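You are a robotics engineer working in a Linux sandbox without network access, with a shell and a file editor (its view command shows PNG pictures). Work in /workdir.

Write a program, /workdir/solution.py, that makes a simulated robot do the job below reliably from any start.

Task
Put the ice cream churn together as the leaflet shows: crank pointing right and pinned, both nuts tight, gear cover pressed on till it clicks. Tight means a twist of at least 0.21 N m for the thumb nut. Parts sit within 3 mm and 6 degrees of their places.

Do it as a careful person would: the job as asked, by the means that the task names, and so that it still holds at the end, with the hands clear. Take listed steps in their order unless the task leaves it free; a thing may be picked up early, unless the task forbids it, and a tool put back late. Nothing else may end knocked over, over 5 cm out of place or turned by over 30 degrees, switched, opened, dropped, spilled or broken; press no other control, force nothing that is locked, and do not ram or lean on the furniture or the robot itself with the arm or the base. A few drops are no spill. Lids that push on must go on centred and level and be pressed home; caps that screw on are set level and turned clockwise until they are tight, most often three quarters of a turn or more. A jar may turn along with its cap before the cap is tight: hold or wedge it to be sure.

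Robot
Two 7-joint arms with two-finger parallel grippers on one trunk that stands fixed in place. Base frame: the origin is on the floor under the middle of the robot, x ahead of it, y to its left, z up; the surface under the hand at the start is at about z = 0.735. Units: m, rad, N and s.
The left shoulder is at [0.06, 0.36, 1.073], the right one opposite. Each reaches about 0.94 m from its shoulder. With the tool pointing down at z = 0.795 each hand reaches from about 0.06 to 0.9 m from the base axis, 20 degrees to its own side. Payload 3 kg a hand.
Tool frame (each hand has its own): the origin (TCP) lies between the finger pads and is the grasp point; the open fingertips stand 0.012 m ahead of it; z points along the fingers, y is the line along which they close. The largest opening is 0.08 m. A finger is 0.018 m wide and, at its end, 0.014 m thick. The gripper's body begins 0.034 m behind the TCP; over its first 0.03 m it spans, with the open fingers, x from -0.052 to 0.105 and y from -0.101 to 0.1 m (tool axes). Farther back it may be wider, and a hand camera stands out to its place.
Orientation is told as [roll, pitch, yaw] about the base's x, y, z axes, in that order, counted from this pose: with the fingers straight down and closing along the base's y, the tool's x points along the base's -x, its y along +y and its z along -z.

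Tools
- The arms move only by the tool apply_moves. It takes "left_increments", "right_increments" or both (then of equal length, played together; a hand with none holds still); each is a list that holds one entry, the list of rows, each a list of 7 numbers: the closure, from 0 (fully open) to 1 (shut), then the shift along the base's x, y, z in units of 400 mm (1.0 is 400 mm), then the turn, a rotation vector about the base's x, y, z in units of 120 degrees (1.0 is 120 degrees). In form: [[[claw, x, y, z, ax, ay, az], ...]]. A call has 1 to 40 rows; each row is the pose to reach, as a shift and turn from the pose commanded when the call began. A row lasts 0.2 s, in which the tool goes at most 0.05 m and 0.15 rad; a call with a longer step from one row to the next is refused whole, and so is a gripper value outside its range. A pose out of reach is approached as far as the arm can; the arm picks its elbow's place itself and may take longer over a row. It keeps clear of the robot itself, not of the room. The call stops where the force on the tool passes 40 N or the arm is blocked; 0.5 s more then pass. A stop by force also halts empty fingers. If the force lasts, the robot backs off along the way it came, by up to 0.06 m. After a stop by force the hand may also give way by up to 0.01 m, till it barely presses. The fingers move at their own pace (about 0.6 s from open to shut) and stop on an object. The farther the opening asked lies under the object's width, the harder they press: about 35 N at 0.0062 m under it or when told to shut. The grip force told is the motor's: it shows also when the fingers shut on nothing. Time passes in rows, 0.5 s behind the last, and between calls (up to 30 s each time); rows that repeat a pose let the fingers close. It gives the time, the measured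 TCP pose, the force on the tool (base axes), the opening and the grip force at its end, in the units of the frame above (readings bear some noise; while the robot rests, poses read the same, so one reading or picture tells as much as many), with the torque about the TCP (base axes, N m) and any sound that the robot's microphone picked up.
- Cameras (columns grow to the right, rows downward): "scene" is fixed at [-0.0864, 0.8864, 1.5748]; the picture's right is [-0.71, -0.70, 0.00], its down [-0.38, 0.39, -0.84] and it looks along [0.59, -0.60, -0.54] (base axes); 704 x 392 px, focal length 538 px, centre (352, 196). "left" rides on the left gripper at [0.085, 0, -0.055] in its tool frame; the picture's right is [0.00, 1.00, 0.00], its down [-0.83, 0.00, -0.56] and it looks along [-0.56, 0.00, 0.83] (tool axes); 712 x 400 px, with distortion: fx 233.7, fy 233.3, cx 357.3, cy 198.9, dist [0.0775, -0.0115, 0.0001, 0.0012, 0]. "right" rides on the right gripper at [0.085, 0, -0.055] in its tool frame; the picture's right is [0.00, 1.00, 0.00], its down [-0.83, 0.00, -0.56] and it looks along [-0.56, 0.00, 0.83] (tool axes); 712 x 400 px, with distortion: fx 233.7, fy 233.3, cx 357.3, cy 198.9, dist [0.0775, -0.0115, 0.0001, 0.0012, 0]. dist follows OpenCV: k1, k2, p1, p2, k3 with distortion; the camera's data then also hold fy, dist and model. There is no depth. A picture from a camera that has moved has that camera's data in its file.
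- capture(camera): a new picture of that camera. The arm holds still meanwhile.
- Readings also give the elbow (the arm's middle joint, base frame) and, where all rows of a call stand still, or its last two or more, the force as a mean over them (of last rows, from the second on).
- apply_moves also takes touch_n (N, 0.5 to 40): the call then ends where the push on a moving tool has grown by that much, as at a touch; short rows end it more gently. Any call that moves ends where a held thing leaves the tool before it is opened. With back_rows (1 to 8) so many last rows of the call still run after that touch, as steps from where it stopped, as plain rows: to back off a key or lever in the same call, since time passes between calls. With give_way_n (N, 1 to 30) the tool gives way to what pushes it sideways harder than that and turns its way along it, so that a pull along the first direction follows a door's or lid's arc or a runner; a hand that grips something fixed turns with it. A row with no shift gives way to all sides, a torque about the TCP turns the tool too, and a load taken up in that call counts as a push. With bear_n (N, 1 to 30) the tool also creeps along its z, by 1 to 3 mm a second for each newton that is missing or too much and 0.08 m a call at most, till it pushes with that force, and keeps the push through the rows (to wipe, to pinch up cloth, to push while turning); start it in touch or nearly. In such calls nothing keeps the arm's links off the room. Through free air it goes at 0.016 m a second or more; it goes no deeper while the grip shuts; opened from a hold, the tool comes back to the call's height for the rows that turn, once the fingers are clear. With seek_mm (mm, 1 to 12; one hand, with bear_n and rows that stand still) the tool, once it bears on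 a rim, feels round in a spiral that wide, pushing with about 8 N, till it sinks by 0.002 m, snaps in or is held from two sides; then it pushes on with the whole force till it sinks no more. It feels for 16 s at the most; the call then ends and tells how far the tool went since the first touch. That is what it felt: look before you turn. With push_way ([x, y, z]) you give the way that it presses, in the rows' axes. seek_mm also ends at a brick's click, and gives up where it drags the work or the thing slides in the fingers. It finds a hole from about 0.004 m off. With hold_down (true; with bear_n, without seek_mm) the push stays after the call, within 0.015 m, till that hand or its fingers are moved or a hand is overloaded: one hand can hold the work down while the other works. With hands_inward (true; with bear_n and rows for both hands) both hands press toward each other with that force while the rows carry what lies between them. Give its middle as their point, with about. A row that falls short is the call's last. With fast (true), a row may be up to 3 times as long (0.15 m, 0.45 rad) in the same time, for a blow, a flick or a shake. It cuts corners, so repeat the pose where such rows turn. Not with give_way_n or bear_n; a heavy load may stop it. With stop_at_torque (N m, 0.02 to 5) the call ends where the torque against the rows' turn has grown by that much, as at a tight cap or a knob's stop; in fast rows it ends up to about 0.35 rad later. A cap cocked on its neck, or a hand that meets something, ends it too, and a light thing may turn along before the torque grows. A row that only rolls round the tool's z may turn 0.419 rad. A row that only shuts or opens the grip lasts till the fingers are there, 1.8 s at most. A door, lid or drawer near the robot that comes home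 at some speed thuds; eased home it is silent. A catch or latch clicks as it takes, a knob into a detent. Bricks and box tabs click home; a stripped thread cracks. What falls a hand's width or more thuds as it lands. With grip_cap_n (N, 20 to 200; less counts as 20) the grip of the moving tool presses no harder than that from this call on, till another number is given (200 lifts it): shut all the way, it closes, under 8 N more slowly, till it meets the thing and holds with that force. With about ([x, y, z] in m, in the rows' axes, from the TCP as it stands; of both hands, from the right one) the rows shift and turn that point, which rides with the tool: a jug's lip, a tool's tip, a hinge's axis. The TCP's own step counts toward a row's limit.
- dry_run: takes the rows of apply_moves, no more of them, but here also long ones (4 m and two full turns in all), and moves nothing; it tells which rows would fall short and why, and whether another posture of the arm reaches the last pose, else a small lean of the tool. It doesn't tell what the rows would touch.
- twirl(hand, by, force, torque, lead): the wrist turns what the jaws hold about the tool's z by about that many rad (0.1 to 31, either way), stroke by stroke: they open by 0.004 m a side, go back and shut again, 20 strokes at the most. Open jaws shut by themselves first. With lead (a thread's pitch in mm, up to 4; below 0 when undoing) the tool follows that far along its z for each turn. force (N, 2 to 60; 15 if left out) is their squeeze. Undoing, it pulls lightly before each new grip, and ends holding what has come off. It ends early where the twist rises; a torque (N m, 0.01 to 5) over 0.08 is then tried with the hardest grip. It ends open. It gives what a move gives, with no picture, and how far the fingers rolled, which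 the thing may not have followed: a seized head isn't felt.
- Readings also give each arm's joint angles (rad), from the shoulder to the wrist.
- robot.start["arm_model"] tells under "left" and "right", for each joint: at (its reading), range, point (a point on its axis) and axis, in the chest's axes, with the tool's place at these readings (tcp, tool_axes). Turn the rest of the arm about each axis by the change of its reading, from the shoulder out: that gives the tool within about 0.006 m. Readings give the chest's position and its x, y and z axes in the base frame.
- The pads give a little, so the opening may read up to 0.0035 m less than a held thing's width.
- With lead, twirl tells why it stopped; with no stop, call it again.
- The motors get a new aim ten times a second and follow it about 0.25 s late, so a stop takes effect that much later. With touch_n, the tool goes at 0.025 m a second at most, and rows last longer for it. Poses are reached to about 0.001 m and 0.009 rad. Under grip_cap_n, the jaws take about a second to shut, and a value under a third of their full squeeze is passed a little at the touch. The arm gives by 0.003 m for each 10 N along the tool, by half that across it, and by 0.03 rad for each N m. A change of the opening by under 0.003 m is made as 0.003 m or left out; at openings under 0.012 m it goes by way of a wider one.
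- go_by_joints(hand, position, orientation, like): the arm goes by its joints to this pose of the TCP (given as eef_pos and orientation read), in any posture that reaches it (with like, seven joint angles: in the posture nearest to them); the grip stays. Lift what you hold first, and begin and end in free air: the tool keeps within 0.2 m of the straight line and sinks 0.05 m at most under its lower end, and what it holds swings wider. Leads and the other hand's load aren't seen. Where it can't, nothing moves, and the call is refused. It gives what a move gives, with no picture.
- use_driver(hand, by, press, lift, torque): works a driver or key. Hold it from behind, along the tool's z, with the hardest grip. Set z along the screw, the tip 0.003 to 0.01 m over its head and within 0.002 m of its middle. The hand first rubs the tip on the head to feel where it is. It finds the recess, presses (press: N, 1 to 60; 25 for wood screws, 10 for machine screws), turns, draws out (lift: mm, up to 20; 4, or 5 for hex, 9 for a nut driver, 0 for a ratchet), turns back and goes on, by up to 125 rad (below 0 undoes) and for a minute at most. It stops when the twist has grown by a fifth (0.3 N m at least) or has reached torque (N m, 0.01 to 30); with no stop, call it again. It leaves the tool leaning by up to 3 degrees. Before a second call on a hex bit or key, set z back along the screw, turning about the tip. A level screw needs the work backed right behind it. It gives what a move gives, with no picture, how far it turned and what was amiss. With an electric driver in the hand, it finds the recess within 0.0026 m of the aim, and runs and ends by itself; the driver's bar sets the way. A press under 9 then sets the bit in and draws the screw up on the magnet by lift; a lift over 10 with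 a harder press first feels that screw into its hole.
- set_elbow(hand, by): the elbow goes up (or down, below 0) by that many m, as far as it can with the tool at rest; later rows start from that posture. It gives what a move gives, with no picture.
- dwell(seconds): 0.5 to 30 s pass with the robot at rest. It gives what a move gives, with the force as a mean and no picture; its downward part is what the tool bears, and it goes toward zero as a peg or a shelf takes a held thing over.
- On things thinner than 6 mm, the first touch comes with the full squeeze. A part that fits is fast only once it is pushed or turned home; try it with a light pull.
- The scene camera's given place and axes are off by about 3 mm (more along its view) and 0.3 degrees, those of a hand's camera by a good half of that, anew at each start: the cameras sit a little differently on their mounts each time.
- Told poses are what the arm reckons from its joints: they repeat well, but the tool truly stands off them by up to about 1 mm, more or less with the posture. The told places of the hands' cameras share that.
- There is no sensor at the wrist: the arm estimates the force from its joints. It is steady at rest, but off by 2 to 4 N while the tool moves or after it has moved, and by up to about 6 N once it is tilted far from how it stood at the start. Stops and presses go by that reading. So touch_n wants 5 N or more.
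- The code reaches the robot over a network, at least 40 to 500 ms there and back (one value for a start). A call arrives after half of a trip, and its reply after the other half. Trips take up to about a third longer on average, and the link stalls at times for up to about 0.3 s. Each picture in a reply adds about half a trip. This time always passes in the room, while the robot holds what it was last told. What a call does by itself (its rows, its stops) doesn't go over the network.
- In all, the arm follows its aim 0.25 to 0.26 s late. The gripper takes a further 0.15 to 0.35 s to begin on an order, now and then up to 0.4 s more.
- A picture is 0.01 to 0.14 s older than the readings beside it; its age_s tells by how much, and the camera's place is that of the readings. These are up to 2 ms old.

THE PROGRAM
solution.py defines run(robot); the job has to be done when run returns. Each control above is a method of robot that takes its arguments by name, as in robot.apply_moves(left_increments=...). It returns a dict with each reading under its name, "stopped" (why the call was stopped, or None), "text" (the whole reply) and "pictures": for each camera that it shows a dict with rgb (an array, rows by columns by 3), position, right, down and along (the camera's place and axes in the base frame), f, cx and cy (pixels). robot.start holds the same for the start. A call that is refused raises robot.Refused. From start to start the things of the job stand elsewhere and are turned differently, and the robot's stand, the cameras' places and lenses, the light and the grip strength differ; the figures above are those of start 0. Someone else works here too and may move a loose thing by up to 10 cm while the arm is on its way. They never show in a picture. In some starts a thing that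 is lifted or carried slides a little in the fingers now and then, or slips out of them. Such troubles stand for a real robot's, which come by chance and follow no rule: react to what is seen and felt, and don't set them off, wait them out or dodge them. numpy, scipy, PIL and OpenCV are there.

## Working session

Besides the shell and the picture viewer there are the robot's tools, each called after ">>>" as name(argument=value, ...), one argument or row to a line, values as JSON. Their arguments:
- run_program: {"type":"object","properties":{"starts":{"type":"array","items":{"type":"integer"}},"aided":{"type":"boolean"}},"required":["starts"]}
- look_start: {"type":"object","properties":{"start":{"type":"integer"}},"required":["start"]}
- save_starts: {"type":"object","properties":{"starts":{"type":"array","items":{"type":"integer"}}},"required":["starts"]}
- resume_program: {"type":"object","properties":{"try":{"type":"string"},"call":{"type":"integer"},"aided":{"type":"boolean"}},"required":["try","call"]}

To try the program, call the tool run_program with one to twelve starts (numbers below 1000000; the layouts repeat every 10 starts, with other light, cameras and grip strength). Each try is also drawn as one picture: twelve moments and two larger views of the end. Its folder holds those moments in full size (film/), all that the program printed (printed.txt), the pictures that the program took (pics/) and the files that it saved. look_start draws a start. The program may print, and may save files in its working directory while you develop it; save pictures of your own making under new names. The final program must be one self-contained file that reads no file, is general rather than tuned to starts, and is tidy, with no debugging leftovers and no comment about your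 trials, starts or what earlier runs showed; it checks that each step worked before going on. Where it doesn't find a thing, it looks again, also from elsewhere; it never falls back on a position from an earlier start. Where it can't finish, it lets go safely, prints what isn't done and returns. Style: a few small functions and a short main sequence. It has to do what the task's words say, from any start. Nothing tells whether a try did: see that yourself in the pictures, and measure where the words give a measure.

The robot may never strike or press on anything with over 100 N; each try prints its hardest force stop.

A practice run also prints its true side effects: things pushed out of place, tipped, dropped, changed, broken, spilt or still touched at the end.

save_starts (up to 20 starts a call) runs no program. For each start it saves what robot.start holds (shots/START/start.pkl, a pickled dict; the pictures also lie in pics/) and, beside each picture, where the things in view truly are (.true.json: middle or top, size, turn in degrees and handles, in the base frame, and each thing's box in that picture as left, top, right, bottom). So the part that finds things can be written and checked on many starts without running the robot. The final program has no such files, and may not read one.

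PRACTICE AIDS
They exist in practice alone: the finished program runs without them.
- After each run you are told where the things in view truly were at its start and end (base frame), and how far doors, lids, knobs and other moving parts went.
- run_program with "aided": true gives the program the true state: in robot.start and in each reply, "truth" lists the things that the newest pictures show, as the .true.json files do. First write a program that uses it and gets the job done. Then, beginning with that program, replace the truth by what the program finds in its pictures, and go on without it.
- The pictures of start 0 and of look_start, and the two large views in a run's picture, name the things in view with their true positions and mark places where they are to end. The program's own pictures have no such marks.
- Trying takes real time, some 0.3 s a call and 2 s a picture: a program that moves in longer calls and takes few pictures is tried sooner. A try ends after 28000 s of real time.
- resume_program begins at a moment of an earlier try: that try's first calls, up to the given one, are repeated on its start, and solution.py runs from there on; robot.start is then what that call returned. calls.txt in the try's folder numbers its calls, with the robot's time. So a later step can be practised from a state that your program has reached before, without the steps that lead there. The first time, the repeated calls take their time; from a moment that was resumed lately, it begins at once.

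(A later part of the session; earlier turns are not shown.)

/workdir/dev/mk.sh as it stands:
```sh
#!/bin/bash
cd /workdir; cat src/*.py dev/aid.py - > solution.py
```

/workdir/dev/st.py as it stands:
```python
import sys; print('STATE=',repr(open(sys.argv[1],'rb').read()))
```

>>> run_program(
  starts=[100,101,102,103,104,105,106,107,108,109],
)

```text
start 100: the program ran to its end; ended at 1209 s after 470 calls; force stops 0; side effects: none; picture: runs/052_start100/film.png
truly, at the start (base frame, m): churn tub middle [0.758, 0.097, 0.809], turned -91.0 degrees; cream can middle [0.848, 0.311, 0.784], turned -89.0 degrees; churn dasher middle [0.842, 0.416, 0.799], turned -92.0 degrees; can lid middle [0.733, 0.288, 0.746], turned -98.0 degrees; freezer pack middle [0.764, 0.411, 0.79], turned -91.0 degrees; freezer pack middle [0.691, 0.479, 0.79], turned -79.0 degrees; gear frame middle [0.888, -0.18, 0.745], turned -83.0 degrees; drive gear middle [0.749, -0.131, 0.748], turned -114.0 degrees; churn crank middle [0.679, -0.13, 0.747], turned -90.0 degrees; crank pin middle [0.625, -0.065, 0.753], turned -90.0 degrees; thumb nut middle [0.584, 0.264, 0.744], turned -58.0 degrees; thumb nut middle [0.608, 0.167, 0.744], turned -79.0 degrees; gear cover middle [0.714, -0.258, 0.747], turned -123.0 degrees
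truly, at the end (base frame, m): churn tub middle [0.724, 0.089, 0.809], turned -86.0 degrees; cream can middle [0.724, 0.09, 0.798], turned -107.0 degrees; can lid middle [0.724, 0.09, 0.851], turned -165.0 degrees; freezer pack middle [0.774, 0.092, 0.804], turned -86.0 degrees; freezer pack middle [0.674, 0.086, 0.804], turned 93.0 degrees; gear frame middle [0.692, 0.087, 0.873], turned -86.0 degrees; churn crank middle [0.623, 0.048, 0.873], turned -86.0 degrees; crank pin middle [0.626, 0.084, 0.88], turned -95.0 degrees; thumb nut middle [0.73, -0.008, 0.88], turned -89.0 degrees; thumb nut middle [0.718, 0.185, 0.88], turned -73.0 degrees; gear cover middle [0.723, 0.089, 0.892], turned -98.0 degrees
nut: something has been moved
gear: the gear does not lie as planned
pin: stopped in row 5 (right hand): the held thing left the tool; the commanded pose is now the measured one

start 101: the program ran to its end; ended at 1272 s after 363 calls; force stops 0; side effects: none; picture: runs/052_start101/film.png
truly, at the start (base frame, m): churn tub middle [0.803, 0.095, 0.809], turned -94.0 degrees; cream can middle [0.873, 0.312, 0.784], turned -98.0 degrees; churn dasher middle [0.848, 0.432, 0.799], turned -117.0 degrees; can lid middle [0.719, 0.303, 0.746], turned -73.0 degrees; freezer pack middle [0.723, 0.439, 0.79], turned -95.0 degrees; freezer pack middle [0.605, 0.427, 0.79], turned -92.0 degrees; gear frame middle [0.873, -0.204, 0.745], turned -87.0 degrees; drive gear middle [0.719, -0.26, 0.748], turned -81.0 degrees; churn crank middle [0.719, -0.149, 0.747], turned -70.0 degrees; crank pin middle [0.625, -0.065, 0.753], turned -90.0 degrees; thumb nut middle [0.62, 0.324, 0.744], turned -102.0 degrees; thumb nut middle [0.588, 0.141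, 0.744], turned -73.0 degrees; gear cover middle [0.652, -0.286, 0.747], turned -57.0 degrees
truly, at the end (base frame, m): churn tub middle [0.726, 0.084, 0.809], turned -90.0 degrees; cream can middle [0.726, 0.083, 0.798], turned -117.0 degrees; churn dasher middle [0.726, 0.084, 0.817], turned -90.0 degrees; can lid middle [0.726, 0.083, 0.851], turned -49.0 degrees; freezer pack middle [0.677, 0.084, 0.804], turned 89.0 degrees; freezer pack middle [0.776, 0.082, 0.804], turned -90.0 degrees; gear frame middle [0.694, 0.084, 0.873], turned -91.0 degrees; drive gear middle [0.725, 0.084, 0.884], turned -91.0 degrees; churn crank middle [0.623, 0.05, 0.873], turned -90.0 degrees; crank pin middle [0.629, 0.084, 0.88], turned -133.0 degrees; thumb nut middle [0.726, -0.013, 0.88], turned -144.0 degrees; thumb nut middle [0.727, 0.181, 0.88], turned -94.0 degrees; gear cover middle [0.726, 0.084, 0.892], turned -28.0 degrees
gear: the gear does not lie as planned

start 102: the program ran to its end; ended at 1255 s after 464 calls; force stops 0; side effects: none; picture: runs/052_start102/film.png
truly, at the start (base frame, m): churn tub middle [0.826, 0.109, 0.809], turned -95.0 degrees; cream can middle [0.848, 0.301, 0.784], turned -90.0 degrees; churn dasher middle [0.842, 0.451, 0.799], turned -92.0 degrees; can lid middle [0.745, 0.285, 0.746], turned -90.0 degrees; freezer pack middle [0.762, 0.405, 0.79], turned -92.0 degrees; freezer pack middle [0.68, 0.405, 0.79], turned -91.0 degrees; gear frame middle [0.872, -0.189, 0.745], turned -72.0 degrees; drive gear middle [0.716, -0.272, 0.748], turned -94.0 degrees; churn crank middle [0.677, -0.15, 0.747], turned -107.0 degrees; crank pin middle [0.625, -0.065, 0.753], turned -90.0 degrees; thumb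 nut middle [0.589, 0.329, 0.744], turned -111.0 degrees; thumb nut middle [0.642, 0.127, 0.744], turned -63.0 degrees; gear cover middle [0.641, -0.278, 0.747], turned -60.0 degrees
truly, at the end (base frame, m): churn tub middle [0.724, 0.082, 0.809], turned -90.0 degrees; cream can middle [0.724, 0.082, 0.798], turned -127.0 degrees; churn dasher middle [0.724, 0.081, 0.817], turned -92.0 degrees; can lid middle [0.724, 0.081, 0.851], turned -26.0 degrees; freezer pack middle [0.674, 0.082, 0.804], turned 90.0 degrees; freezer pack middle [0.774, 0.082, 0.804], turned -90.0 degrees; gear frame middle [0.693, 0.081, 0.873], turned -90.0 degrees; drive gear middle [0.723, 0.08, 0.884], turned -93.0 degrees; churn crank middle [0.623, 0.046, 0.873], turned -90.0 degrees; crank pin middle [0.627, 0.08, 0.88], turned -93.0 degrees; thumb nut middle [0.725, -0.015, 0.88], turned -149.0 degrees; thumb nut middle [0.724, 0.179, 0.88], turned -34.0 degrees; gear cover middle [0.725, 0.081, 0.892], turned -32.0 degrees
gear: the gear does not lie as planned

start 103: the program ran to its end; ended at 1688 s after 821 calls; force stops 0; side effects: none; picture: runs/052_start103/film.png
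truly, at the start (base frame, m): churn tub middle [0.811, 0.107, 0.809], turned -87.0 degrees; cream can middle [0.849, 0.307, 0.784], turned -103.0 degrees; churn dasher middle [0.838, 0.414, 0.799], turned -94.0 degrees; can lid middle [0.733, 0.304, 0.746], turned -111.0 degrees; freezer pack middle [0.752, 0.45, 0.79], turned -101.0 degrees; freezer pack middle [0.608, 0.426, 0.79], turned -87.0 degrees; gear frame middle [0.894, -0.142, 0.745], turned -85.0 degrees; drive gear middle [0.707, -0.264, 0.748], turned -77.0 degrees; churn crank middle [0.723, -0.138, 0.747], turned -108.0 degrees; crank pin middle [0.625, -0.065, 0.753], turned -90.0 degrees; thumb nut middle [0.574, 0.191, 0.744], turned -96.0 degrees; thumb nut middle [0.68, 0.179, 0.744], turned -118.0 degrees; gear cover middle [0.6, -0.22, 0.747], turned -59.0 degrees
truly, at the end (base frame, m): churn tub middle [0.726, 0.079, 0.809], turned -93.0 degrees; cream can middle [0.725, 0.08, 0.798], turned -126.0 degrees; churn dasher middle [0.723, 0.08, 0.817], turned -91.0 degrees; can lid middle [0.723, 0.079, 0.851], turned -81.0 degrees; freezer pack middle [0.752, 0.45, 0.79], turned -101.0 degrees; freezer pack middle [0.766, 0.067, 0.86], turned -93.0 degrees; gear frame middle [0.894, -0.142, 0.745], turned -85.0 degrees; drive gear middle [0.707, -0.264, 0.748], turned -77.0 degrees; churn crank middle [0.723, -0.138, 0.747], turned -108.0 degrees; crank pin middle [0.625, -0.065, 0.753], turned -90.0 degrees; thumb nut middle [0.574, 0.191, 0.744], turned -96.0 degrees; thumb nut middle [0.65, 0.226, 0.744], turned -96.0 degrees; gear cover middle [0.6, -0.22, 0.747], turned -59.0 degrees
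lid: stopped in row 6 (left hand): the held thing left the tool; the commanded pose is now the measured one
pack: stopped in row 5 (left hand): the held thing left the tool; the commanded pose is now the measured one
pack: the pack is not on its seat
pack: the pack is not on its seat
pack: the pack is not on its seat
pack: the pack is not on its seat
pack: the pack is not on its seat
pack: the pack is not on its seat
pack: the pack is not on its seat
pack: the pack is not on its seat
pack: the pack is not on its seat
pack: the pack is not on its seat
pack: the pack is not on its seat
pack: the pack is not on its seat
pack: the pack is not on its seat
pack: the pack is not on its seat
pack: the pack is not on its seat
pack: the pack is not on its seat
pack: the pack is not on its seat
pack: the pack is not on its seat
pack: the pack is not on its seat
Not done: pack, pack, frame, nut, nut, gear, cover, crank, pin

start 104: the program ran to its end; ended at 1033 s after 445 calls; force stops 0; side effects: none; picture: runs/052_start104/film.png
truly, at the start (base frame, m): churn tub middle [0.759, 0.11, 0.809], turned -93.0 degrees; cream can middle [0.874, 0.291, 0.784], turned -111.0 degrees; churn dasher middle [0.864, 0.406, 0.799], turned -97.0 degrees; can lid middle [0.723, 0.325, 0.746], turned -97.0 degrees; freezer pack middle [0.745, 0.451, 0.79], turned -94.0 degrees; freezer pack middle [0.641, 0.463, 0.79], turned -65.0 degrees; gear frame middle [0.86, -0.161, 0.745], turned -103.0 degrees; drive gear middle [0.706, -0.281, 0.748], turned -108.0 degrees; churn crank middle [0.621, -0.136, 0.747], turned -88.0 degrees; crank pin middle [0.625, -0.065, 0.753], turned -90.0 degrees; thumb nut middle [0.603, 0.309, 0.744], turned -89.0 degrees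; thumb nut middle [0.602, 0.237, 0.744], turned -81.0 degrees; gear cover middle [0.62, -0.256, 0.747], turned -70.0 degrees
truly, at the end (base frame, m): churn tub middle [0.658, 0.087, 0.809], turned -90.0 degrees; cream can middle [0.865, 0.174, 0.773], turned -148.0 degrees; churn dasher middle [0.864, 0.406, 0.799], turned -97.0 degrees; can lid middle [0.723, 0.325, 0.746], turned -97.0 degrees; freezer pack middle [0.745, 0.451, 0.79], turned -94.0 degrees; freezer pack middle [0.641, 0.463, 0.79], turned -65.0 degrees; gear frame middle [0.86, -0.161, 0.745], turned -103.0 degrees; drive gear middle [0.706, -0.281, 0.748], turned -108.0 degrees; churn crank middle [0.621, -0.136, 0.747], turned -88.0 degrees; crank pin middle [0.625, -0.065, 0.753], turned -90.0 degrees; thumb nut middle [0.603, 0.309, 0.744], turned -89.0 degrees; thumb nut middle [0.602, 0.237, 0.744], turned -81.0 degrees; gear cover middle [0.62, -0.256, 0.747], turned -70.0 degrees
can: stopped in row 6 (left hand): the held thing left the tool; the commanded pose is now the measured one
Not done: can, dasher, lid, pack, pack, frame, nut, nut, gear, cover, crank, pin

start 105: the program ran to its end; ended at 1098 s after 388 calls; force stops 0; side effects: none; picture: runs/052_start105/film.png
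truly, at the start (base frame, m): churn tub middle [0.776, 0.085, 0.809], turned -92.0 degrees; cream can middle [0.859, 0.271, 0.784], turned -111.0 degrees; churn dasher middle [0.967, 0.362, 0.799], turned -79.0 degrees; can lid middle [0.73, 0.304, 0.746], turned -69.0 degrees; freezer pack middle [0.768, 0.451, 0.79], turned -91.0 degrees; freezer pack middle [0.685, 0.481, 0.79], turned -75.0 degrees; gear frame middle [0.839, -0.173, 0.745], turned -86.0 degrees; drive gear middle [0.716, -0.247, 0.748], turned -98.0 degrees; churn crank middle [0.633, -0.142, 0.747], turned -75.0 degrees; crank pin middle [0.625, -0.065, 0.753], turned -90.0 degrees; thumb nut middle [0.63, 0.305, 0.744], turned -71.0 degrees; thumb nut middle [0.633, 0.139, 0.744], turned -112.0 degrees; gear cover middle [0.611, -0.279, 0.747], turned -124.0 degrees
truly, at the end (base frame, m): churn tub middle [0.724, 0.088, 0.809], turned -86.0 degrees; cream can middle [0.724, 0.087, 0.798], turned -141.0 degrees; churn dasher middle [0.724, 0.088, 0.817], turned -85.0 degrees; can lid middle [0.724, 0.088, 0.851], turned -136.0 degrees; freezer pack middle [0.674, 0.084, 0.804], turned 94.0 degrees; freezer pack middle [0.774, 0.092, 0.804], turned -86.0 degrees; gear frame middle [0.692, 0.085, 0.873], turned -85.0 degrees; drive gear middle [0.724, 0.088, 0.884], turned -85.0 degrees; churn crank middle [0.625, 0.045, 0.873], turned -85.0 degrees; crank pin middle [0.627, 0.08, 0.88], turned -147.0 degrees; thumb nut middle [0.731, -0.009, 0.88], turned -99.0 degrees; thumb nut middle [0.717, 0.185, 0.88], turned -122.0 degrees; gear cover middle [0.724, 0.088, 0.892], turned -99.0 degrees
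gear: the gear does not lie as planned

start 106: the program ran to its end; ended at 1223 s after 431 calls; force stops 0; side effects: none; picture: runs/052_start106/film.png
truly, at the start (base frame, m): churn tub middle [0.794, 0.099, 0.809], turned -77.0 degrees; cream can middle [0.848, 0.31, 0.784], turned -78.0 degrees; churn dasher middle [0.852, 0.445, 0.799], turned -87.0 degrees; can lid middle [0.741, 0.308, 0.746], turned -86.0 degrees; freezer pack middle [0.732, 0.433, 0.79], turned -92.0 degrees; freezer pack middle [0.626, 0.418, 0.79], turned -97.0 degrees; gear frame middle [0.864, -0.181, 0.745], turned -88.0 degrees; drive gear middle [0.737, -0.299, 0.748], turned -65.0 degrees; churn crank middle [0.716, -0.099, 0.747], turned -93.0 degrees; crank pin middle [0.625, -0.065, 0.753], turned -90.0 degrees; thumb nut middle [0.578, 0.266, 0.744], turned -108.0 degrees; thumb nut middle [0.602, 0.158, 0.744], turned -118.0 degrees; gear cover middle [0.613, -0.209, 0.747], turned -77.0 degrees
truly, at the end (base frame, m): churn tub middle [0.725, 0.08, 0.809], turned -91.0 degrees; cream can middle [0.724, 0.079, 0.798], turned -113.0 degrees; churn dasher middle [0.725, 0.079, 0.817], turned -91.0 degrees; can lid middle [0.725, 0.08, 0.851], turned 16.0 degrees; freezer pack middle [0.674, 0.081, 0.804], turned 89.0 degrees; freezer pack middle [0.775, 0.079, 0.804], turned -91.0 degrees; gear frame middle [0.694, 0.08, 0.873], turned -91.0 degrees; churn crank middle [0.622, 0.047, 0.873], turned -91.0 degrees; crank pin middle [0.628, 0.082, 0.88], turned -105.0 degrees; thumb nut middle [0.724, -0.017, 0.88], turned -146.0 degrees; thumb nut middle [0.726, 0.177, 0.88], turned -120.0 degrees; gear cover middle [0.725, 0.08, 0.892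], turned -67.0 degrees
nut: stopped in row 5 (left hand): the held thing left the tool; the commanded pose is now the measured one
gear: something has been moved

start 107: the program ran to its end; ended at 1065 s after 380 calls; force stops 0; side effects: none; picture: runs/052_start107/film.png
truly, at the start (base frame, m): churn tub middle [0.791, 0.083, 0.809], turned -93.0 degrees; cream can middle [0.879, 0.286, 0.784], turned -102.0 degrees; churn dasher middle [0.865, 0.417, 0.799], turned -107.0 degrees; can lid middle [0.74, 0.284, 0.746], turned -113.0 degrees; freezer pack middle [0.742, 0.455, 0.79], turned -108.0 degrees; freezer pack middle [0.638, 0.457, 0.79], turned -103.0 degrees; gear frame middle [0.866, -0.203, 0.745], turned -87.0 degrees; drive gear middle [0.704, -0.244, 0.748], turned -90.0 degrees; churn crank middle [0.688, -0.158, 0.747], turned -86.0 degrees; crank pin middle [0.625, -0.065, 0.753], turned -90.0 degrees; thumb nut middle [0.649, 0.335, 0.744], turned -91.0 degrees; thumb nut middle [0.66, 0.155, 0.744], turned -56.0 degrees; gear cover middle [0.608, -0.281, 0.747], turned -97.0 degrees
truly, at the end (base frame, m): churn tub middle [0.723, 0.084, 0.809], turned -88.0 degrees; cream can middle [0.724, 0.084, 0.798], turned -134.0 degrees; churn dasher middle [0.723, 0.083, 0.817], turned -88.0 degrees; can lid middle [0.723, 0.084, 0.851], turned -30.0 degrees; freezer pack middle [0.673, 0.082, 0.804], turned 92.0 degrees; freezer pack middle [0.774, 0.085, 0.804], turned -88.0 degrees; gear frame middle [0.692, 0.082, 0.873], turned -88.0 degrees; drive gear middle [0.723, 0.083, 0.884], turned -88.0 degrees; churn crank middle [0.622, 0.045, 0.873], turned -88.0 degrees; crank pin middle [0.626, 0.08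, 0.88], turned -91.0 degrees; thumb nut middle [0.727, -0.013, 0.88], turned -134.0 degrees; thumb nut middle [0.72, 0.181, 0.88], turned -43.0 degrees; gear cover middle [0.723, 0.083, 0.892], turned -68.0 degrees
gear: the gear does not lie as planned

start 108: the program ran to its end; ended at 1466 s after 520 calls; force stops 0; side effects: none; picture: runs/052_start108/film.png
truly, at the start (base frame, m): churn tub middle [0.78, 0.097, 0.809], turned -82.0 degrees; cream can middle [0.845, 0.28, 0.784], turned -92.0 degrees; churn dasher middle [0.856, 0.41, 0.799], turned -104.0 degrees; can lid middle [0.745, 0.285, 0.746], turned -90.0 degrees; freezer pack middle [0.772, 0.439, 0.79], turned -93.0 degrees; freezer pack middle [0.644, 0.401, 0.79], turned -106.0 degrees; gear frame middle [0.861, -0.168, 0.745], turned -91.0 degrees; drive gear middle [0.74, -0.267, 0.748], turned -69.0 degrees; churn crank middle [0.686, -0.129, 0.747], turned -89.0 degrees; crank pin middle [0.625, -0.065, 0.753], turned -90.0 degrees; thumb nut middle [0.666, 0.297, 0.744], turned -86.0 degrees; thumb nut middle [0.621, 0.13, 0.744], turned -105.0 degrees; gear cover middle [0.594, -0.194, 0.747], turned -62.0 degrees
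truly, at the end (base frame, m): churn tub middle [0.726, 0.079, 0.809], turned -94.0 degrees; cream can middle [0.726, 0.078, 0.798], turned 63.0 degrees; churn dasher middle [0.725, 0.078, 0.817], turned -93.0 degrees; can lid middle [0.726, 0.078, 0.851], turned -40.0 degrees; freezer pack middle [0.776, 0.076, 0.804], turned -95.0 degrees; freezer pack middle [0.675, 0.081, 0.804], turned 86.0 degrees; gear frame middle [0.694, 0.08, 0.873], turned -94.0 degrees; drive gear middle [0.725, 0.078, 0.884], turned -4.0 degrees; churn crank middle [0.62, 0.05, 0.873], turned -94.0 degrees; crank pin middle [0.628, 0.084, 0.88], turned -113.0 degrees; thumb nut middle [0.72, -0.018, 0.88], turned -117.0 degrees; thumb nut middle [0.732, 0.175, 0.88], turned -117.0 degrees; gear cover middle [0.725, 0.078, 0.892], turned -41.0 degrees
can: stopped in row 6 (left hand): the held thing left the tool; the commanded pose is now the measured one
gear: the gear does not lie as planned

start 109: the program ran to its end; ended at 1764 s after 652 calls; force stops 0; side effects: none; picture: runs/052_start109/film.png
truly, at the start (base frame, m): churn tub middle [0.798, 0.107, 0.809], turned -97.0 degrees; cream can middle [0.855, 0.289, 0.784], turned -94.0 degrees; churn dasher middle [0.88, 0.419, 0.799], turned -85.0 degrees; can lid middle [0.756, 0.33, 0.746], turned -89.0 degrees; freezer pack middle [0.753, 0.457, 0.79], turned -75.0 degrees; freezer pack middle [0.649, 0.415, 0.79], turned -98.0 degrees; gear frame middle [0.884, -0.192, 0.745], turned -89.0 degrees; drive gear middle [0.748, -0.294, 0.748], turned -125.0 degrees; churn crank middle [0.748, -0.08, 0.747], turned -91.0 degrees; crank pin middle [0.625, -0.065, 0.753], turned -90.0 degrees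; thumb nut middle [0.679, 0.305, 0.744], turned -92.0 degrees; thumb nut middle [0.655, 0.152, 0.744], turned -70.0 degrees; gear cover middle [0.641, -0.28, 0.747], turned -127.0 degrees
truly, at the end (base frame, m): churn tub middle [0.726, 0.086, 0.809], turned -89.0 degrees; cream can middle [0.726, 0.086, 0.798], turned -132.0 degrees; churn dasher middle [0.725, 0.086, 0.817], turned -89.0 degrees; can lid middle [0.725, 0.087, 0.851], turned -40.0 degrees; freezer pack middle [0.675, 0.084, 0.804], turned 91.0 degrees; freezer pack middle [0.776, 0.088, 0.804], turned -89.0 degrees; gear frame middle [0.693, 0.086, 0.873], turned -89.0 degrees; drive gear middle [0.725, 0.086, 0.884], turned -89.0 degrees; churn crank middle [0.623, 0.05, 0.873], turned -89.0 degrees; crank pin middle [0.628, 0.084, 0.88], turned -128.0 degrees; thumb nut middle [0.727, -0.011, 0.88], turned -113.0 degrees; thumb nut middle [0.724, 0.183, 0.88], turned -73.0 degrees; gear cover middle [0.725, 0.086, 0.892], turned -91.0 degrees
can: the can does not go in
dasher: stopped in row 5 (left hand): the held thing left the tool; the commanded pose is now the measured one
lid: something has been moved
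frame: stopped in row 5 (right hand): the held thing left the tool; the commanded pose is now the measured one
nut: stopped in row 5 (left hand): the held thing left the tool; the commanded pose is now the measured one
gear: the gear does not lie as planned
```

```bash
cd /workdir; ls runs/052_start103 runs/052_start103/film; ls runs/052_start103/pics | wc -l; grep -n -i -E "capture|left the|twirl|touch|stopp" runs/052_start103/calls.txt | sed -n 1,80p
```

```text
runs/052_start103:
calls.txt
film
film.png
pics
printed.txt
solution.py

runs/052_start103/film:
00_0s.png
01_67s.png
02_120s.png
03_186s.png
04_273s.png
05_387s.png
06_596s.png
07_824s.png
08_1015s.png
09_1187s.png
10_1466s.png
11_1688s.png
578
3:3 4.2 s capture
5:5 6.5 s capture
8:8 12.9 s capture
10:10 15.9 s capture
13:13 52.3 s capture
16:16 56.6 s capture
31:31 84.0 s capture
35:35 90.5 s capture
39:39 96.9 s capture
42:42 108.4 s capture
45:45 111.0 s capture
53:53 126.8 s capture
55:55 129.5 s capture
58:58 135.6 s capture
60:60 138.9 s capture
63:63 156.8 s capture
66:66 160.7 s capture
74:74 173.5 s capture
82:82 192.5 s capture
85:85 207.5 s capture
88:88 210.1 s capture
96:96 222.5 s capture
104:104 241.8 s capture
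107:107 246.3 s capture
110:110 250.0 s capture
120:120 264.4 s capture
122:122 266.9 s capture
125:125 273.1 s capture
127:127 275.9 s capture
131:131 286.6 s capture
135:135 292.3 s capture
139:139 298.2 s capture
142:142 304.8 s capture
145:145 308.5 s capture
153:153 320.2 s capture
160:160 335.9 s capture
163:163 344.7 s capture
166:166 347.3 s capture
174:174 359.5 s capture
180:180 368.6 s capture
182:182 371.6 s capture
185:185 378.0 s capture
187:187 380.6 s capture
190:190 389.4 s capture
192:192 393.1 s capture
194:194 395.6 s capture
197:197 400.2 s capture
199:199 403.7 s capture
201:201 407.5 s capture
205:205 422.3 s capture
209:209 427.4 s capture
213:213 432.8 s capture
215:215 436.0 s capture
217:217 438.8 s capture
220:220 445.8 s capture
222:222 449.0 s capture
225:225 457.8 s capture
227:227 461.6 s capture
229:229 464.9 s capture
233:233 475.2 s capture
235:235 478.8 s capture
237:237 482.1 s capture
241:241 496.7 s capture
244:244 500.4 s capture
247:247 504.2 s capture
249:249 507.5 s capture
251:251 510.3 s capture
254:254 517.2 s capture
256:256 520.5 s capture
259:259 529.7 s capture
261:261 533.4 s capture
263:263 536.0 s capture
266:266 541.3 s capture
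268:268 545.5 s capture
270:270 548.7 s capture
274:274 563.6 s capture
277:277 567.6 s capture
280:280 571.3 s capture
282:282 574.4 s capture
284:284 577.3 s capture
```

View /workdir/runs/052_start103/film.png

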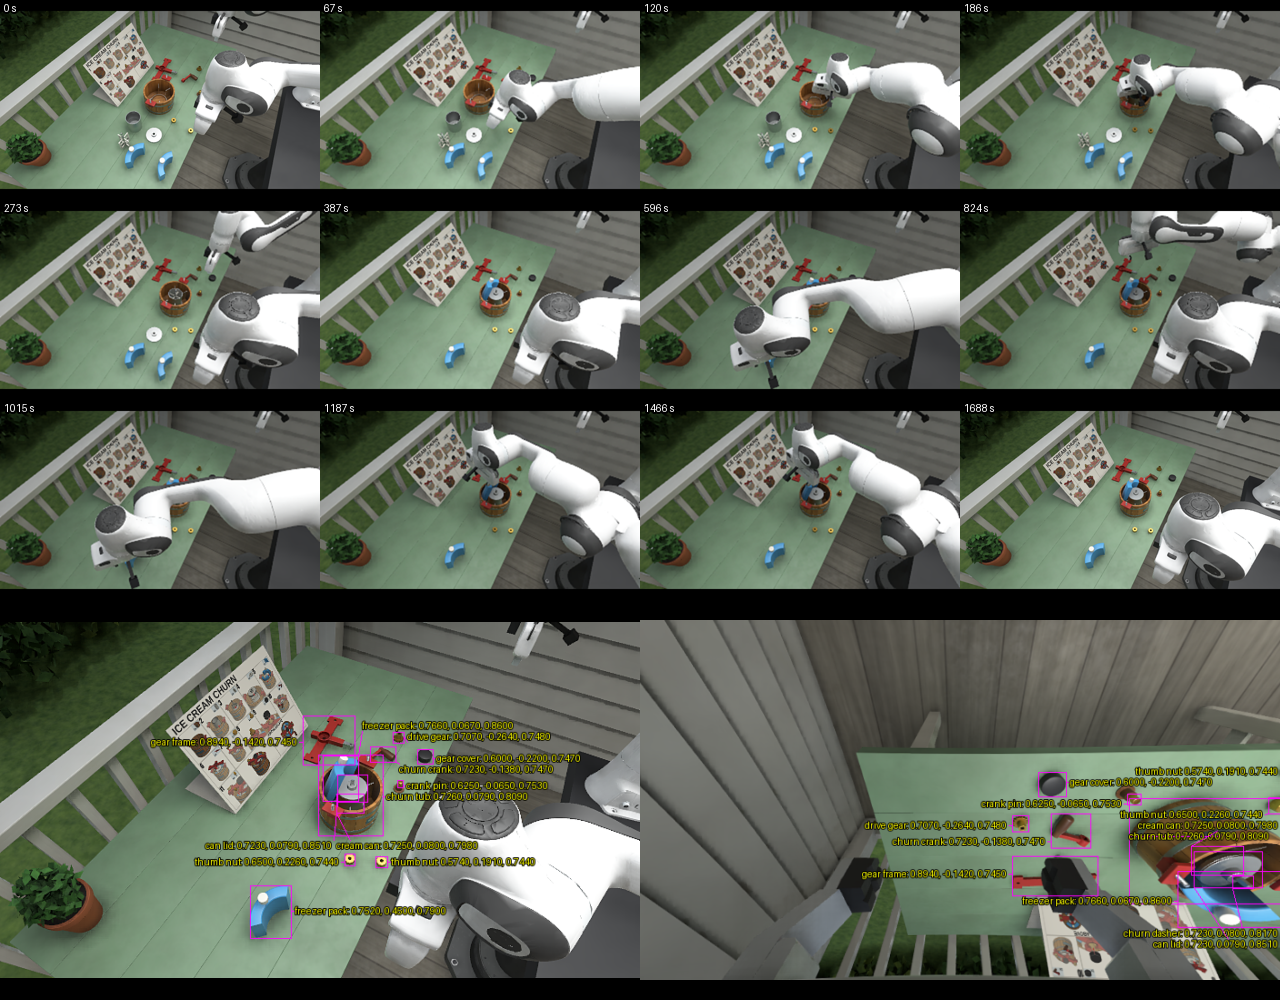

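View /workdir/runs/052_start104/film.png

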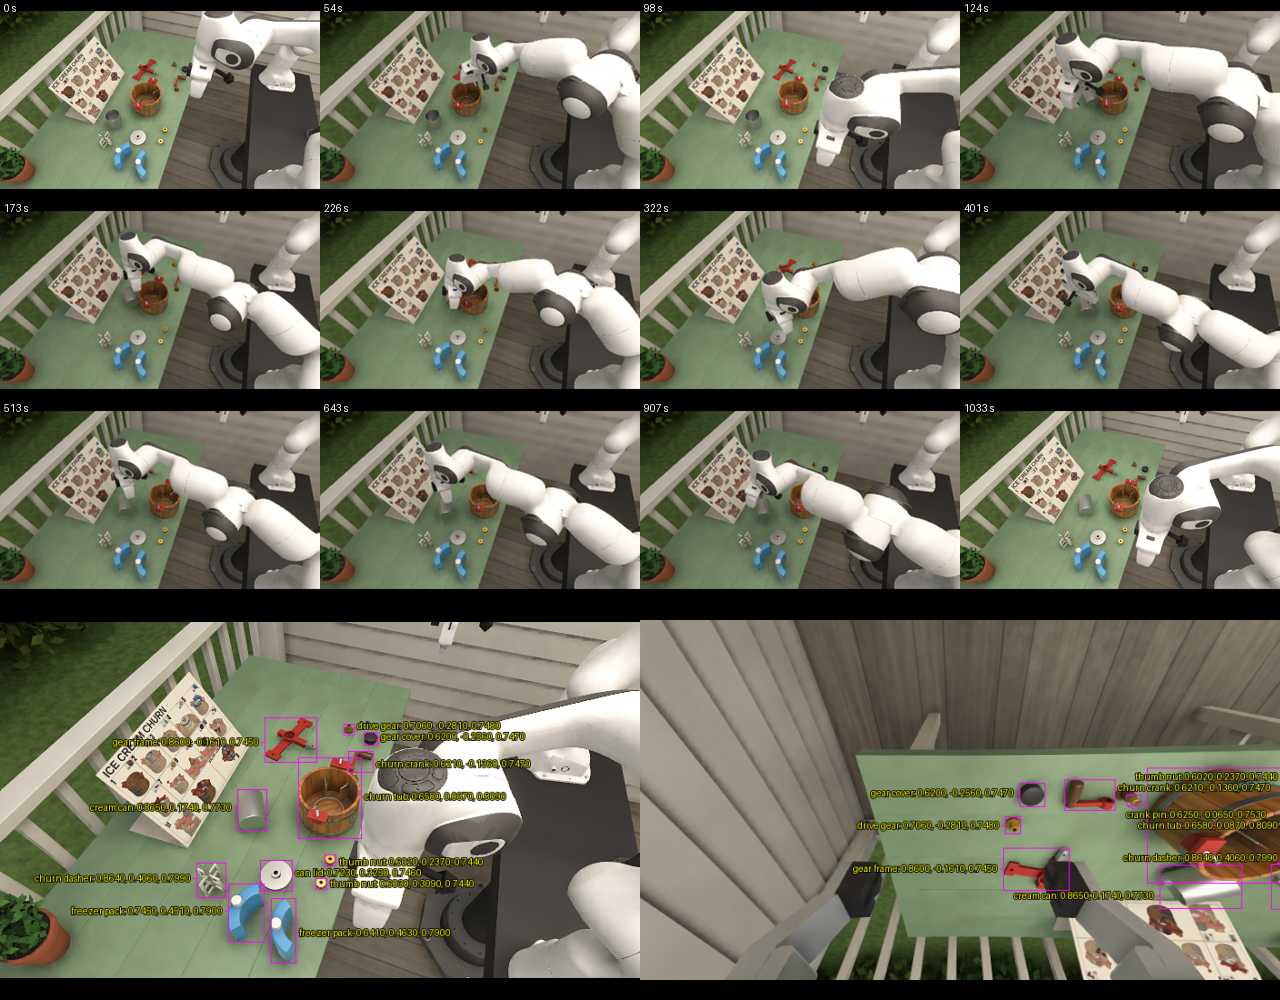

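```bash
cd /workdir; sed -n 160,200p runs/052_start103/calls.txt; ls runs/052_start103/pics | grep png | sed -n 40,75p; cat dev/aid.py; cat dev/res.sh; cat dev/ls2.py
```

```text
160 335.9 s capture
161 341.8 s apply_moves
162 344.6 s apply_moves
163 344.7 s capture
164 345.9 s apply_moves
165 347.2 s apply_moves
166 347.3 s capture
167 348.8 s apply_moves
168 350.6 s apply_moves
169 351.8 s apply_moves
170 353.5 s apply_moves
171 355.4 s apply_moves
172 358.4 s apply_moves
173 359.4 s apply_moves
174 359.5 s capture
175 361.9 s apply_moves
176 362.8 s apply_moves
177 364.0 s apply_moves
178 365.6 s apply_moves
179 368.5 s apply_moves
180 368.6 s capture
181 371.5 s apply_moves
182 371.6 s capture
183 375.0 s apply_moves
184 377.9 s apply_moves
185 378.0 s capture
186 380.3 s apply_moves
187 380.6 s capture
188 387.0 s apply_moves
189 389.2 s apply_moves
190 389.4 s capture
191 393.0 s apply_moves
192 393.1 s capture
193 395.5 s apply_moves
194 395.6 s capture
195 398.0 s apply_moves
196 400.0 s apply_moves
197 400.2 s capture
198 403.5 s apply_moves
199 403.7 s capture
200 407.4 s apply_moves
193_left.png
196_left.png
204_left.png
211_left.png
213_left.png
216_right.png
218_right.png
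222_left.png
224_left.png
226_left.png
229_right.png
231_right.png
234_right.png
238_left.png
242_left.png
247_left.png
249_left.png
251_left.png
254_right.png
256_right.png
260_left.png
262_left.png
264_left.png
268_right.png
270_right.png
273_right.png
277_left.png
280_left.png
283_left.png
286_left.png
288_left.png
291_right.png
293_right.png
296_left.png
298_left.png
301_left.png


# ---- dev logging (never in the final file)
import pickle, time, traceback, warnings
warnings.filterwarnings('ignore')
np.set_printoptions(precision=1, suppress=True, linewidth=220)
NAMES={'churn tub':'tub','cream can':'can','churn dasher':'dasher','can lid':'lid','freezer pack':'pack','gear frame':'frame','drive gear':'gear','churn crank':'crank','crank pin':'pin','thumb nut':'nut','gear cover':'cover'}
LOG=open('log.txt','w',buffering=1); LAST={}; G={}
def L(*a): print('#%d'%(G['robot']._n-1+BASE),*a,file=LOG)
BASE=0
def nums(T): return np.r_[T[:3,3],Rotation.from_matrix(T[:3,:3]).as_euler('xyz',degrees=True)[::-1]]
def f(v): return '('+' '.join('%.1f'%x for x in v)+')'
def tilt(T): return np.degrees(np.arccos(np.clip(T[2,2],-1,1)))
def vs(part):
    ts=[t for t in LAST.get('truth',[]) if NAMES.get(t['name'])==part.name]
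    if not ts: return ''
    c=part.middle; t=min(ts,key=lambda t:np.linalg.norm(np.array(t['centre'])*1000-c))
    return 'true-est %s yaw %.0f tilt %s/%.0f'%(f(np.array(t['centre'])*1000-c),wrap(t['yaw']+90-yaw_of(part.pose),part.period) if part.period and t['tilt']<30 else 0,t['tilt'],tilt(part.pose))
def hook(cls,name,after=None,before=None):
    old=getattr(cls,name)
    def new(s,*a,**k):
        b=before(s,*a,**k) if before else None
        r=old(s,*a,**k)
        if after: after(s,r,b,*a,**k)
        return r
    setattr(cls,name,new)
def _read(s,r,b,reply):
    G['robot']=s.robot
    x={k:reply[k] for k in reply if k not in ('text','truth','pictures','stopped','t','arm_model','taken') and not k.startswith(('left_','right_','chest','stop')) and 'joints allow' not in k}
    if x or reply.get('stopped'): L('   ',s.side[0],f(nums(s.pose)),'F',f(reply[s.side+'_ft_force']),'w%.1f'%s.width,(reply.get('stopped') or '').split('): ')[-1].replace('the force on the tool changed by as much as was asked','TOUCH;').split(';')[0][:45],x or '')
hook(Arm,'read',_read)
def look(s):
    r=s.robot.capture(camera=s.side); LAST.clear(); LAST.update(r); a=s.aim; s.locate(r['pictures'][s.side]); d=s.pose[:3,3]-a[:3,3]
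    if np.linalg.norm(d)>2.5: L('  OFFSET',f(d))
    v=View(r['pictures'][s.side], s.fix, s.green, [(fingers(round(s.width) - 2), s.pose @ pose(z=-1))])
    G.setdefault('views',[]).append((G['robot']._n-1+BASE,s.side,s.pose,s.fix,s.green,s.width,r.get('truth'),[(p.name,p.pose if p.local is not None else None,p.lost,type(p.base).__name__) for p in G['job'].bench.parts]))
    return v
Arm.look=look
pre=lambda s,p,*a,**k: p.pose if p.local is not None else None
hook(Bench,'find',lambda s,r,b,p,v,near=None:L('find',p.name,'wide' if near is None else 'near','LOST' if p.lost else f(p.middle)+' yaw %.0f tilt %.0f '%(yaw_of(p.pose),tilt(p.pose))+(vs(p) if near is not None or p.name=='tub' else '')) if p.lost or b is not None else 0,pre)
hook(Bench,'measure',lambda s,r,b,p,v,sp:L('  meas',p.name,'q%.2f'%r,'d',f(nums(inv(b)@p.pose)[:4]),vs(p)),pre)
hook(Bench,'measure_lean',lambda s,r,b,p,v:L('  LEAN',p.name,f(nums(inv(b)@p.pose)),vs(p)) if abs(tilt(b)-tilt(p.pose))+abs(b[2,3]-p.pose[2,3])>0.01 else 0,pre)
hook(Bench,'measure_held',lambda s,r,b,p,v:L('  held',p.name,'q%.2f'%r,'d',f(nums(inv(p.base.pose)@p.pose@inv(b)@p.base.pose)),vs(p)),pre)
hook(Bench,'measure_churn',lambda s,r,b,*a:L('  churn d',f(nums(inv(b)@s.tub.pose)[[0,1,3]]),vs(s.tub).split(' tilt')[0]),lambda s,*a:s.tub.pose)
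hook(Bench,'check',lambda s,r,b,v:L('CHECK lost',[p.name for p in s.parts if p.lost]) if r else 0)
hook(Job,'take',lambda s,r,b,p,plan:L('  took w%.1f'%plan.arm.width),lambda s,p,plan:L('take',p.name,plan.arm.side,f(nums(p.pose@plan.grip)),'->',f(nums(plan.end@plan.grip)),'cpu %.0f'%time.process_time()))
hook(Job,'put_down',None,lambda s,p,T:L('PUT DOWN',p.name,f(T[:3,3]),'tilt %.0f'%tilt(T)))
hook(Job,'drag',None,lambda s,p,*a:L('SHOVE',p.name,f(p.middle),'yaw %.0f tilt %.0f'%(yaw_of(p.pose),tilt(p.pose))))
hook(Arm,'move',lambda s,r,b,g,*a,**k:L('  DRAGGED',s.side,f(nums(b)),'->',f(nums(s.pose)),'F',f(s.force)) if 'bear_n' in k else 0,lambda s,*a,**k:s.pose)
hook(Job,'pull',lambda s,r,b,g,c:L('PULLED',f(nums(b)),[(a.side,f(nums(a.pose))) for a in s.arms if a.pose[0,3]>500]),lambda s,g,c:s.bench.tub.pose)
hook(Arm,'set_jaws',lambda s,r,b,o:L('   pinch w%.1f'%s.width,f(nums(s.pose)),'F',f(s.force),vs(G['job'].bench.dasher)) if o==0 and s.width<9 else 0)
hook(Job,'insert',None,lambda s,p,t:G.update(turn=t))
hook(Job,'release',None,lambda s,p:L('  in',p.name,f(nums(inv(p.target()@G['turn'])@p.pose))))
hook(Bench,'sits_level',lambda s,r,b,p,v:L('  level' if r else 'COCKED','%.1f'%tilt(p.pose),vs(p)))
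hook(Arm,'bear',lambda s,r,b,w,n,**k:L('  BEAR',n,'moved',f(s.pose[:3,3]-b[:3,3])) if np.linalg.norm(s.pose[:3,3]-b[:3,3])>1.5 else 0,lambda s,*a,**k:s.pose)
hook(Arm,'untwist',None,lambda s:L('UNTWIST',s.side,f(s.joints)))
def _rec(s):
    m=traceback.format_exc().strip().split('\n')[-1].split('Setback: ')[-1][:110]; L('RECOVER',m); k=(G.get('part'),m); G[k]=G.get(k,0)+1
    if G[k]>=G.get('limit',4): pickle.dump(G.get('views'),open('views.pkl','wb')); raise SystemExit('dev stop: '+m)
hook(Job,'recover',None,_rec)
def save(job,part):
    G['job']=job; B=job.bench; things=B.parts+[B.leaflet,B.holder]; n=G['robot']._n-1+BASE
    tip=lambda p:next((t for t in [(0,0),*p.rests] if p.figure is Figure(p.shape,p.period,*t)),None) if p.figure else None
    pickle.dump((n,B.parts.index(part),[(p.local,p.mounted,p.lost,tip(p),p.tumbled) for p in things],[(a.fix,a.aim,a.opening,a.green,a.bias) for a in job.arms]),open(f'state_{n}.pkl','wb'))
    pickle.dump(G.get('views'),open('views.pkl','wb'))
def start(job,part): G['part']=part; G['job']=job; L('=====',part.name,'t=%.0f'%max(a.reply['t'] for a in job.arms),'cpu %.0f'%time.process_time())
hook(Job,'achieve',None,start)
hook(Job,'survey',lambda s,r,b:save(s,G['part']),lambda s:save(s,G['part']))
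hook(Job,'park',lambda s,r,b:pickle.dump(G.get('views'),open('views.pkl','wb')))
def restore(robot,STATE):
    global BASE
    cal=Arm.calibrate; Arm.calibrate=lambda s,p:0
    class Q: start=dict(robot.start,pictures={'left':0,'right':0}); _n=1
    G['robot']=Q; job=Job(Q); Arm.calibrate=cal; B=job.bench
    BASE,i,ps,ar=pickle.loads(STATE); G['job']=job; G['robot']=robot; BASE+=1-robot._n; G['part']=B.parts[i]
    for p,(T,m,lost,tip,tu) in zip(B.parts+[B.leaflet,B.holder],ps): p.local,p.base,p.lost,p.figure,p.tumbled=T,p.parent if m else None,lost,tip and Figure(p.shape,p.period,*tip),tu
    for a,(fx,aim,o,g,bias) in zip(job.arms,ar): a.robot,a.fix,a.aim,a.pose,a.opening,a.green,a.bias=robot,fx,aim,aim,o,g,bias
    return job,i
def go_on(robot,STATE,last=99):
    job,i=restore(robot,STATE)
    for part in job.bench.parts[i:last]:
        if not job.achieve(part): print('Not done',part.name); break
    job.park()
def stage_drops(robot,p=0.45,most=None,over_tub=0.0,only=None):
    rng=np.random.default_rng(int(robot.start['pictures']['scene']['rgb'].sum())%100003); old=Job.cruise; count={}
    def cruise(s,arm,goal):
        held=[q for q in s.bench.parts if q.base is arm]
        if held and not count.get(('t',id(s.taken_at),G['robot']._n//8)) and apart(arm.aim,s.taken_at)[0]<30 and count.get(held[0],0)<(most or {}).get(held[0].name,1) and (not only or held[0].name in only) and rng.random()<p:
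            q=held[0]; count[q]=count.get(q,0)+1; along=rng.random()<0.55; up=165 if along else rng.uniform(80,165)
            arm.rise(s.taken_at[2,3]+up-arm.aim[2,3],25); path=[arm.aim]
            if along:
                top=pose(z=max(0,arm.aim[2,3]-goal[2,3]))@goal; path=[arm.drawn_in(H) for H in arm.path(top)]
                if rng.random()>=over_tub: path=[H for H in path if np.linalg.norm(H[:2,3]-s.bench.tub.pose[:2,3])>165] or [arm.aim]; k=rng.integers(len(path))
                else: k=max(0,len(path)-1-rng.integers(4))
                if k: arm.go(path[k-1],35)
                path=path[k:k+2]
            arm.opening=min(80,arm.width+10); arm.play(path+[path[-1]]*2); L('STAGED DROP',q.name,f(nums(path[0])),'up %.0f'%up); arm.set_jaws(0)
            G['limit']=G.get('limit',4); raise Setback('staged %d'%sum(count.values()))
        old(s,arm,goal)
    Job.cruise=cruise
#!/bin/bash
# res.sh STATEFILE < run code
cd /workdir; (python3 dev/st.py $1; cat -) | dev/mk.sh
exec(open("/workdir/dev/mc.py").read().rsplit("if __name__",1)[0])
def state(path):
    job=fresh(40); B=job.bench
    n,i,ps,ar=pickle.load(open(path,'rb'))
    for p,(T,m,lost,tip,tu) in zip(B.parts+[B.leaflet,B.holder],ps): p.local,p.base,p.lost,p.figure,p.tumbled=T,p.parent if m else None,lost,tip and Figure(p.shape,p.period,*tip),tu
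    return job,B.parts[i]
```

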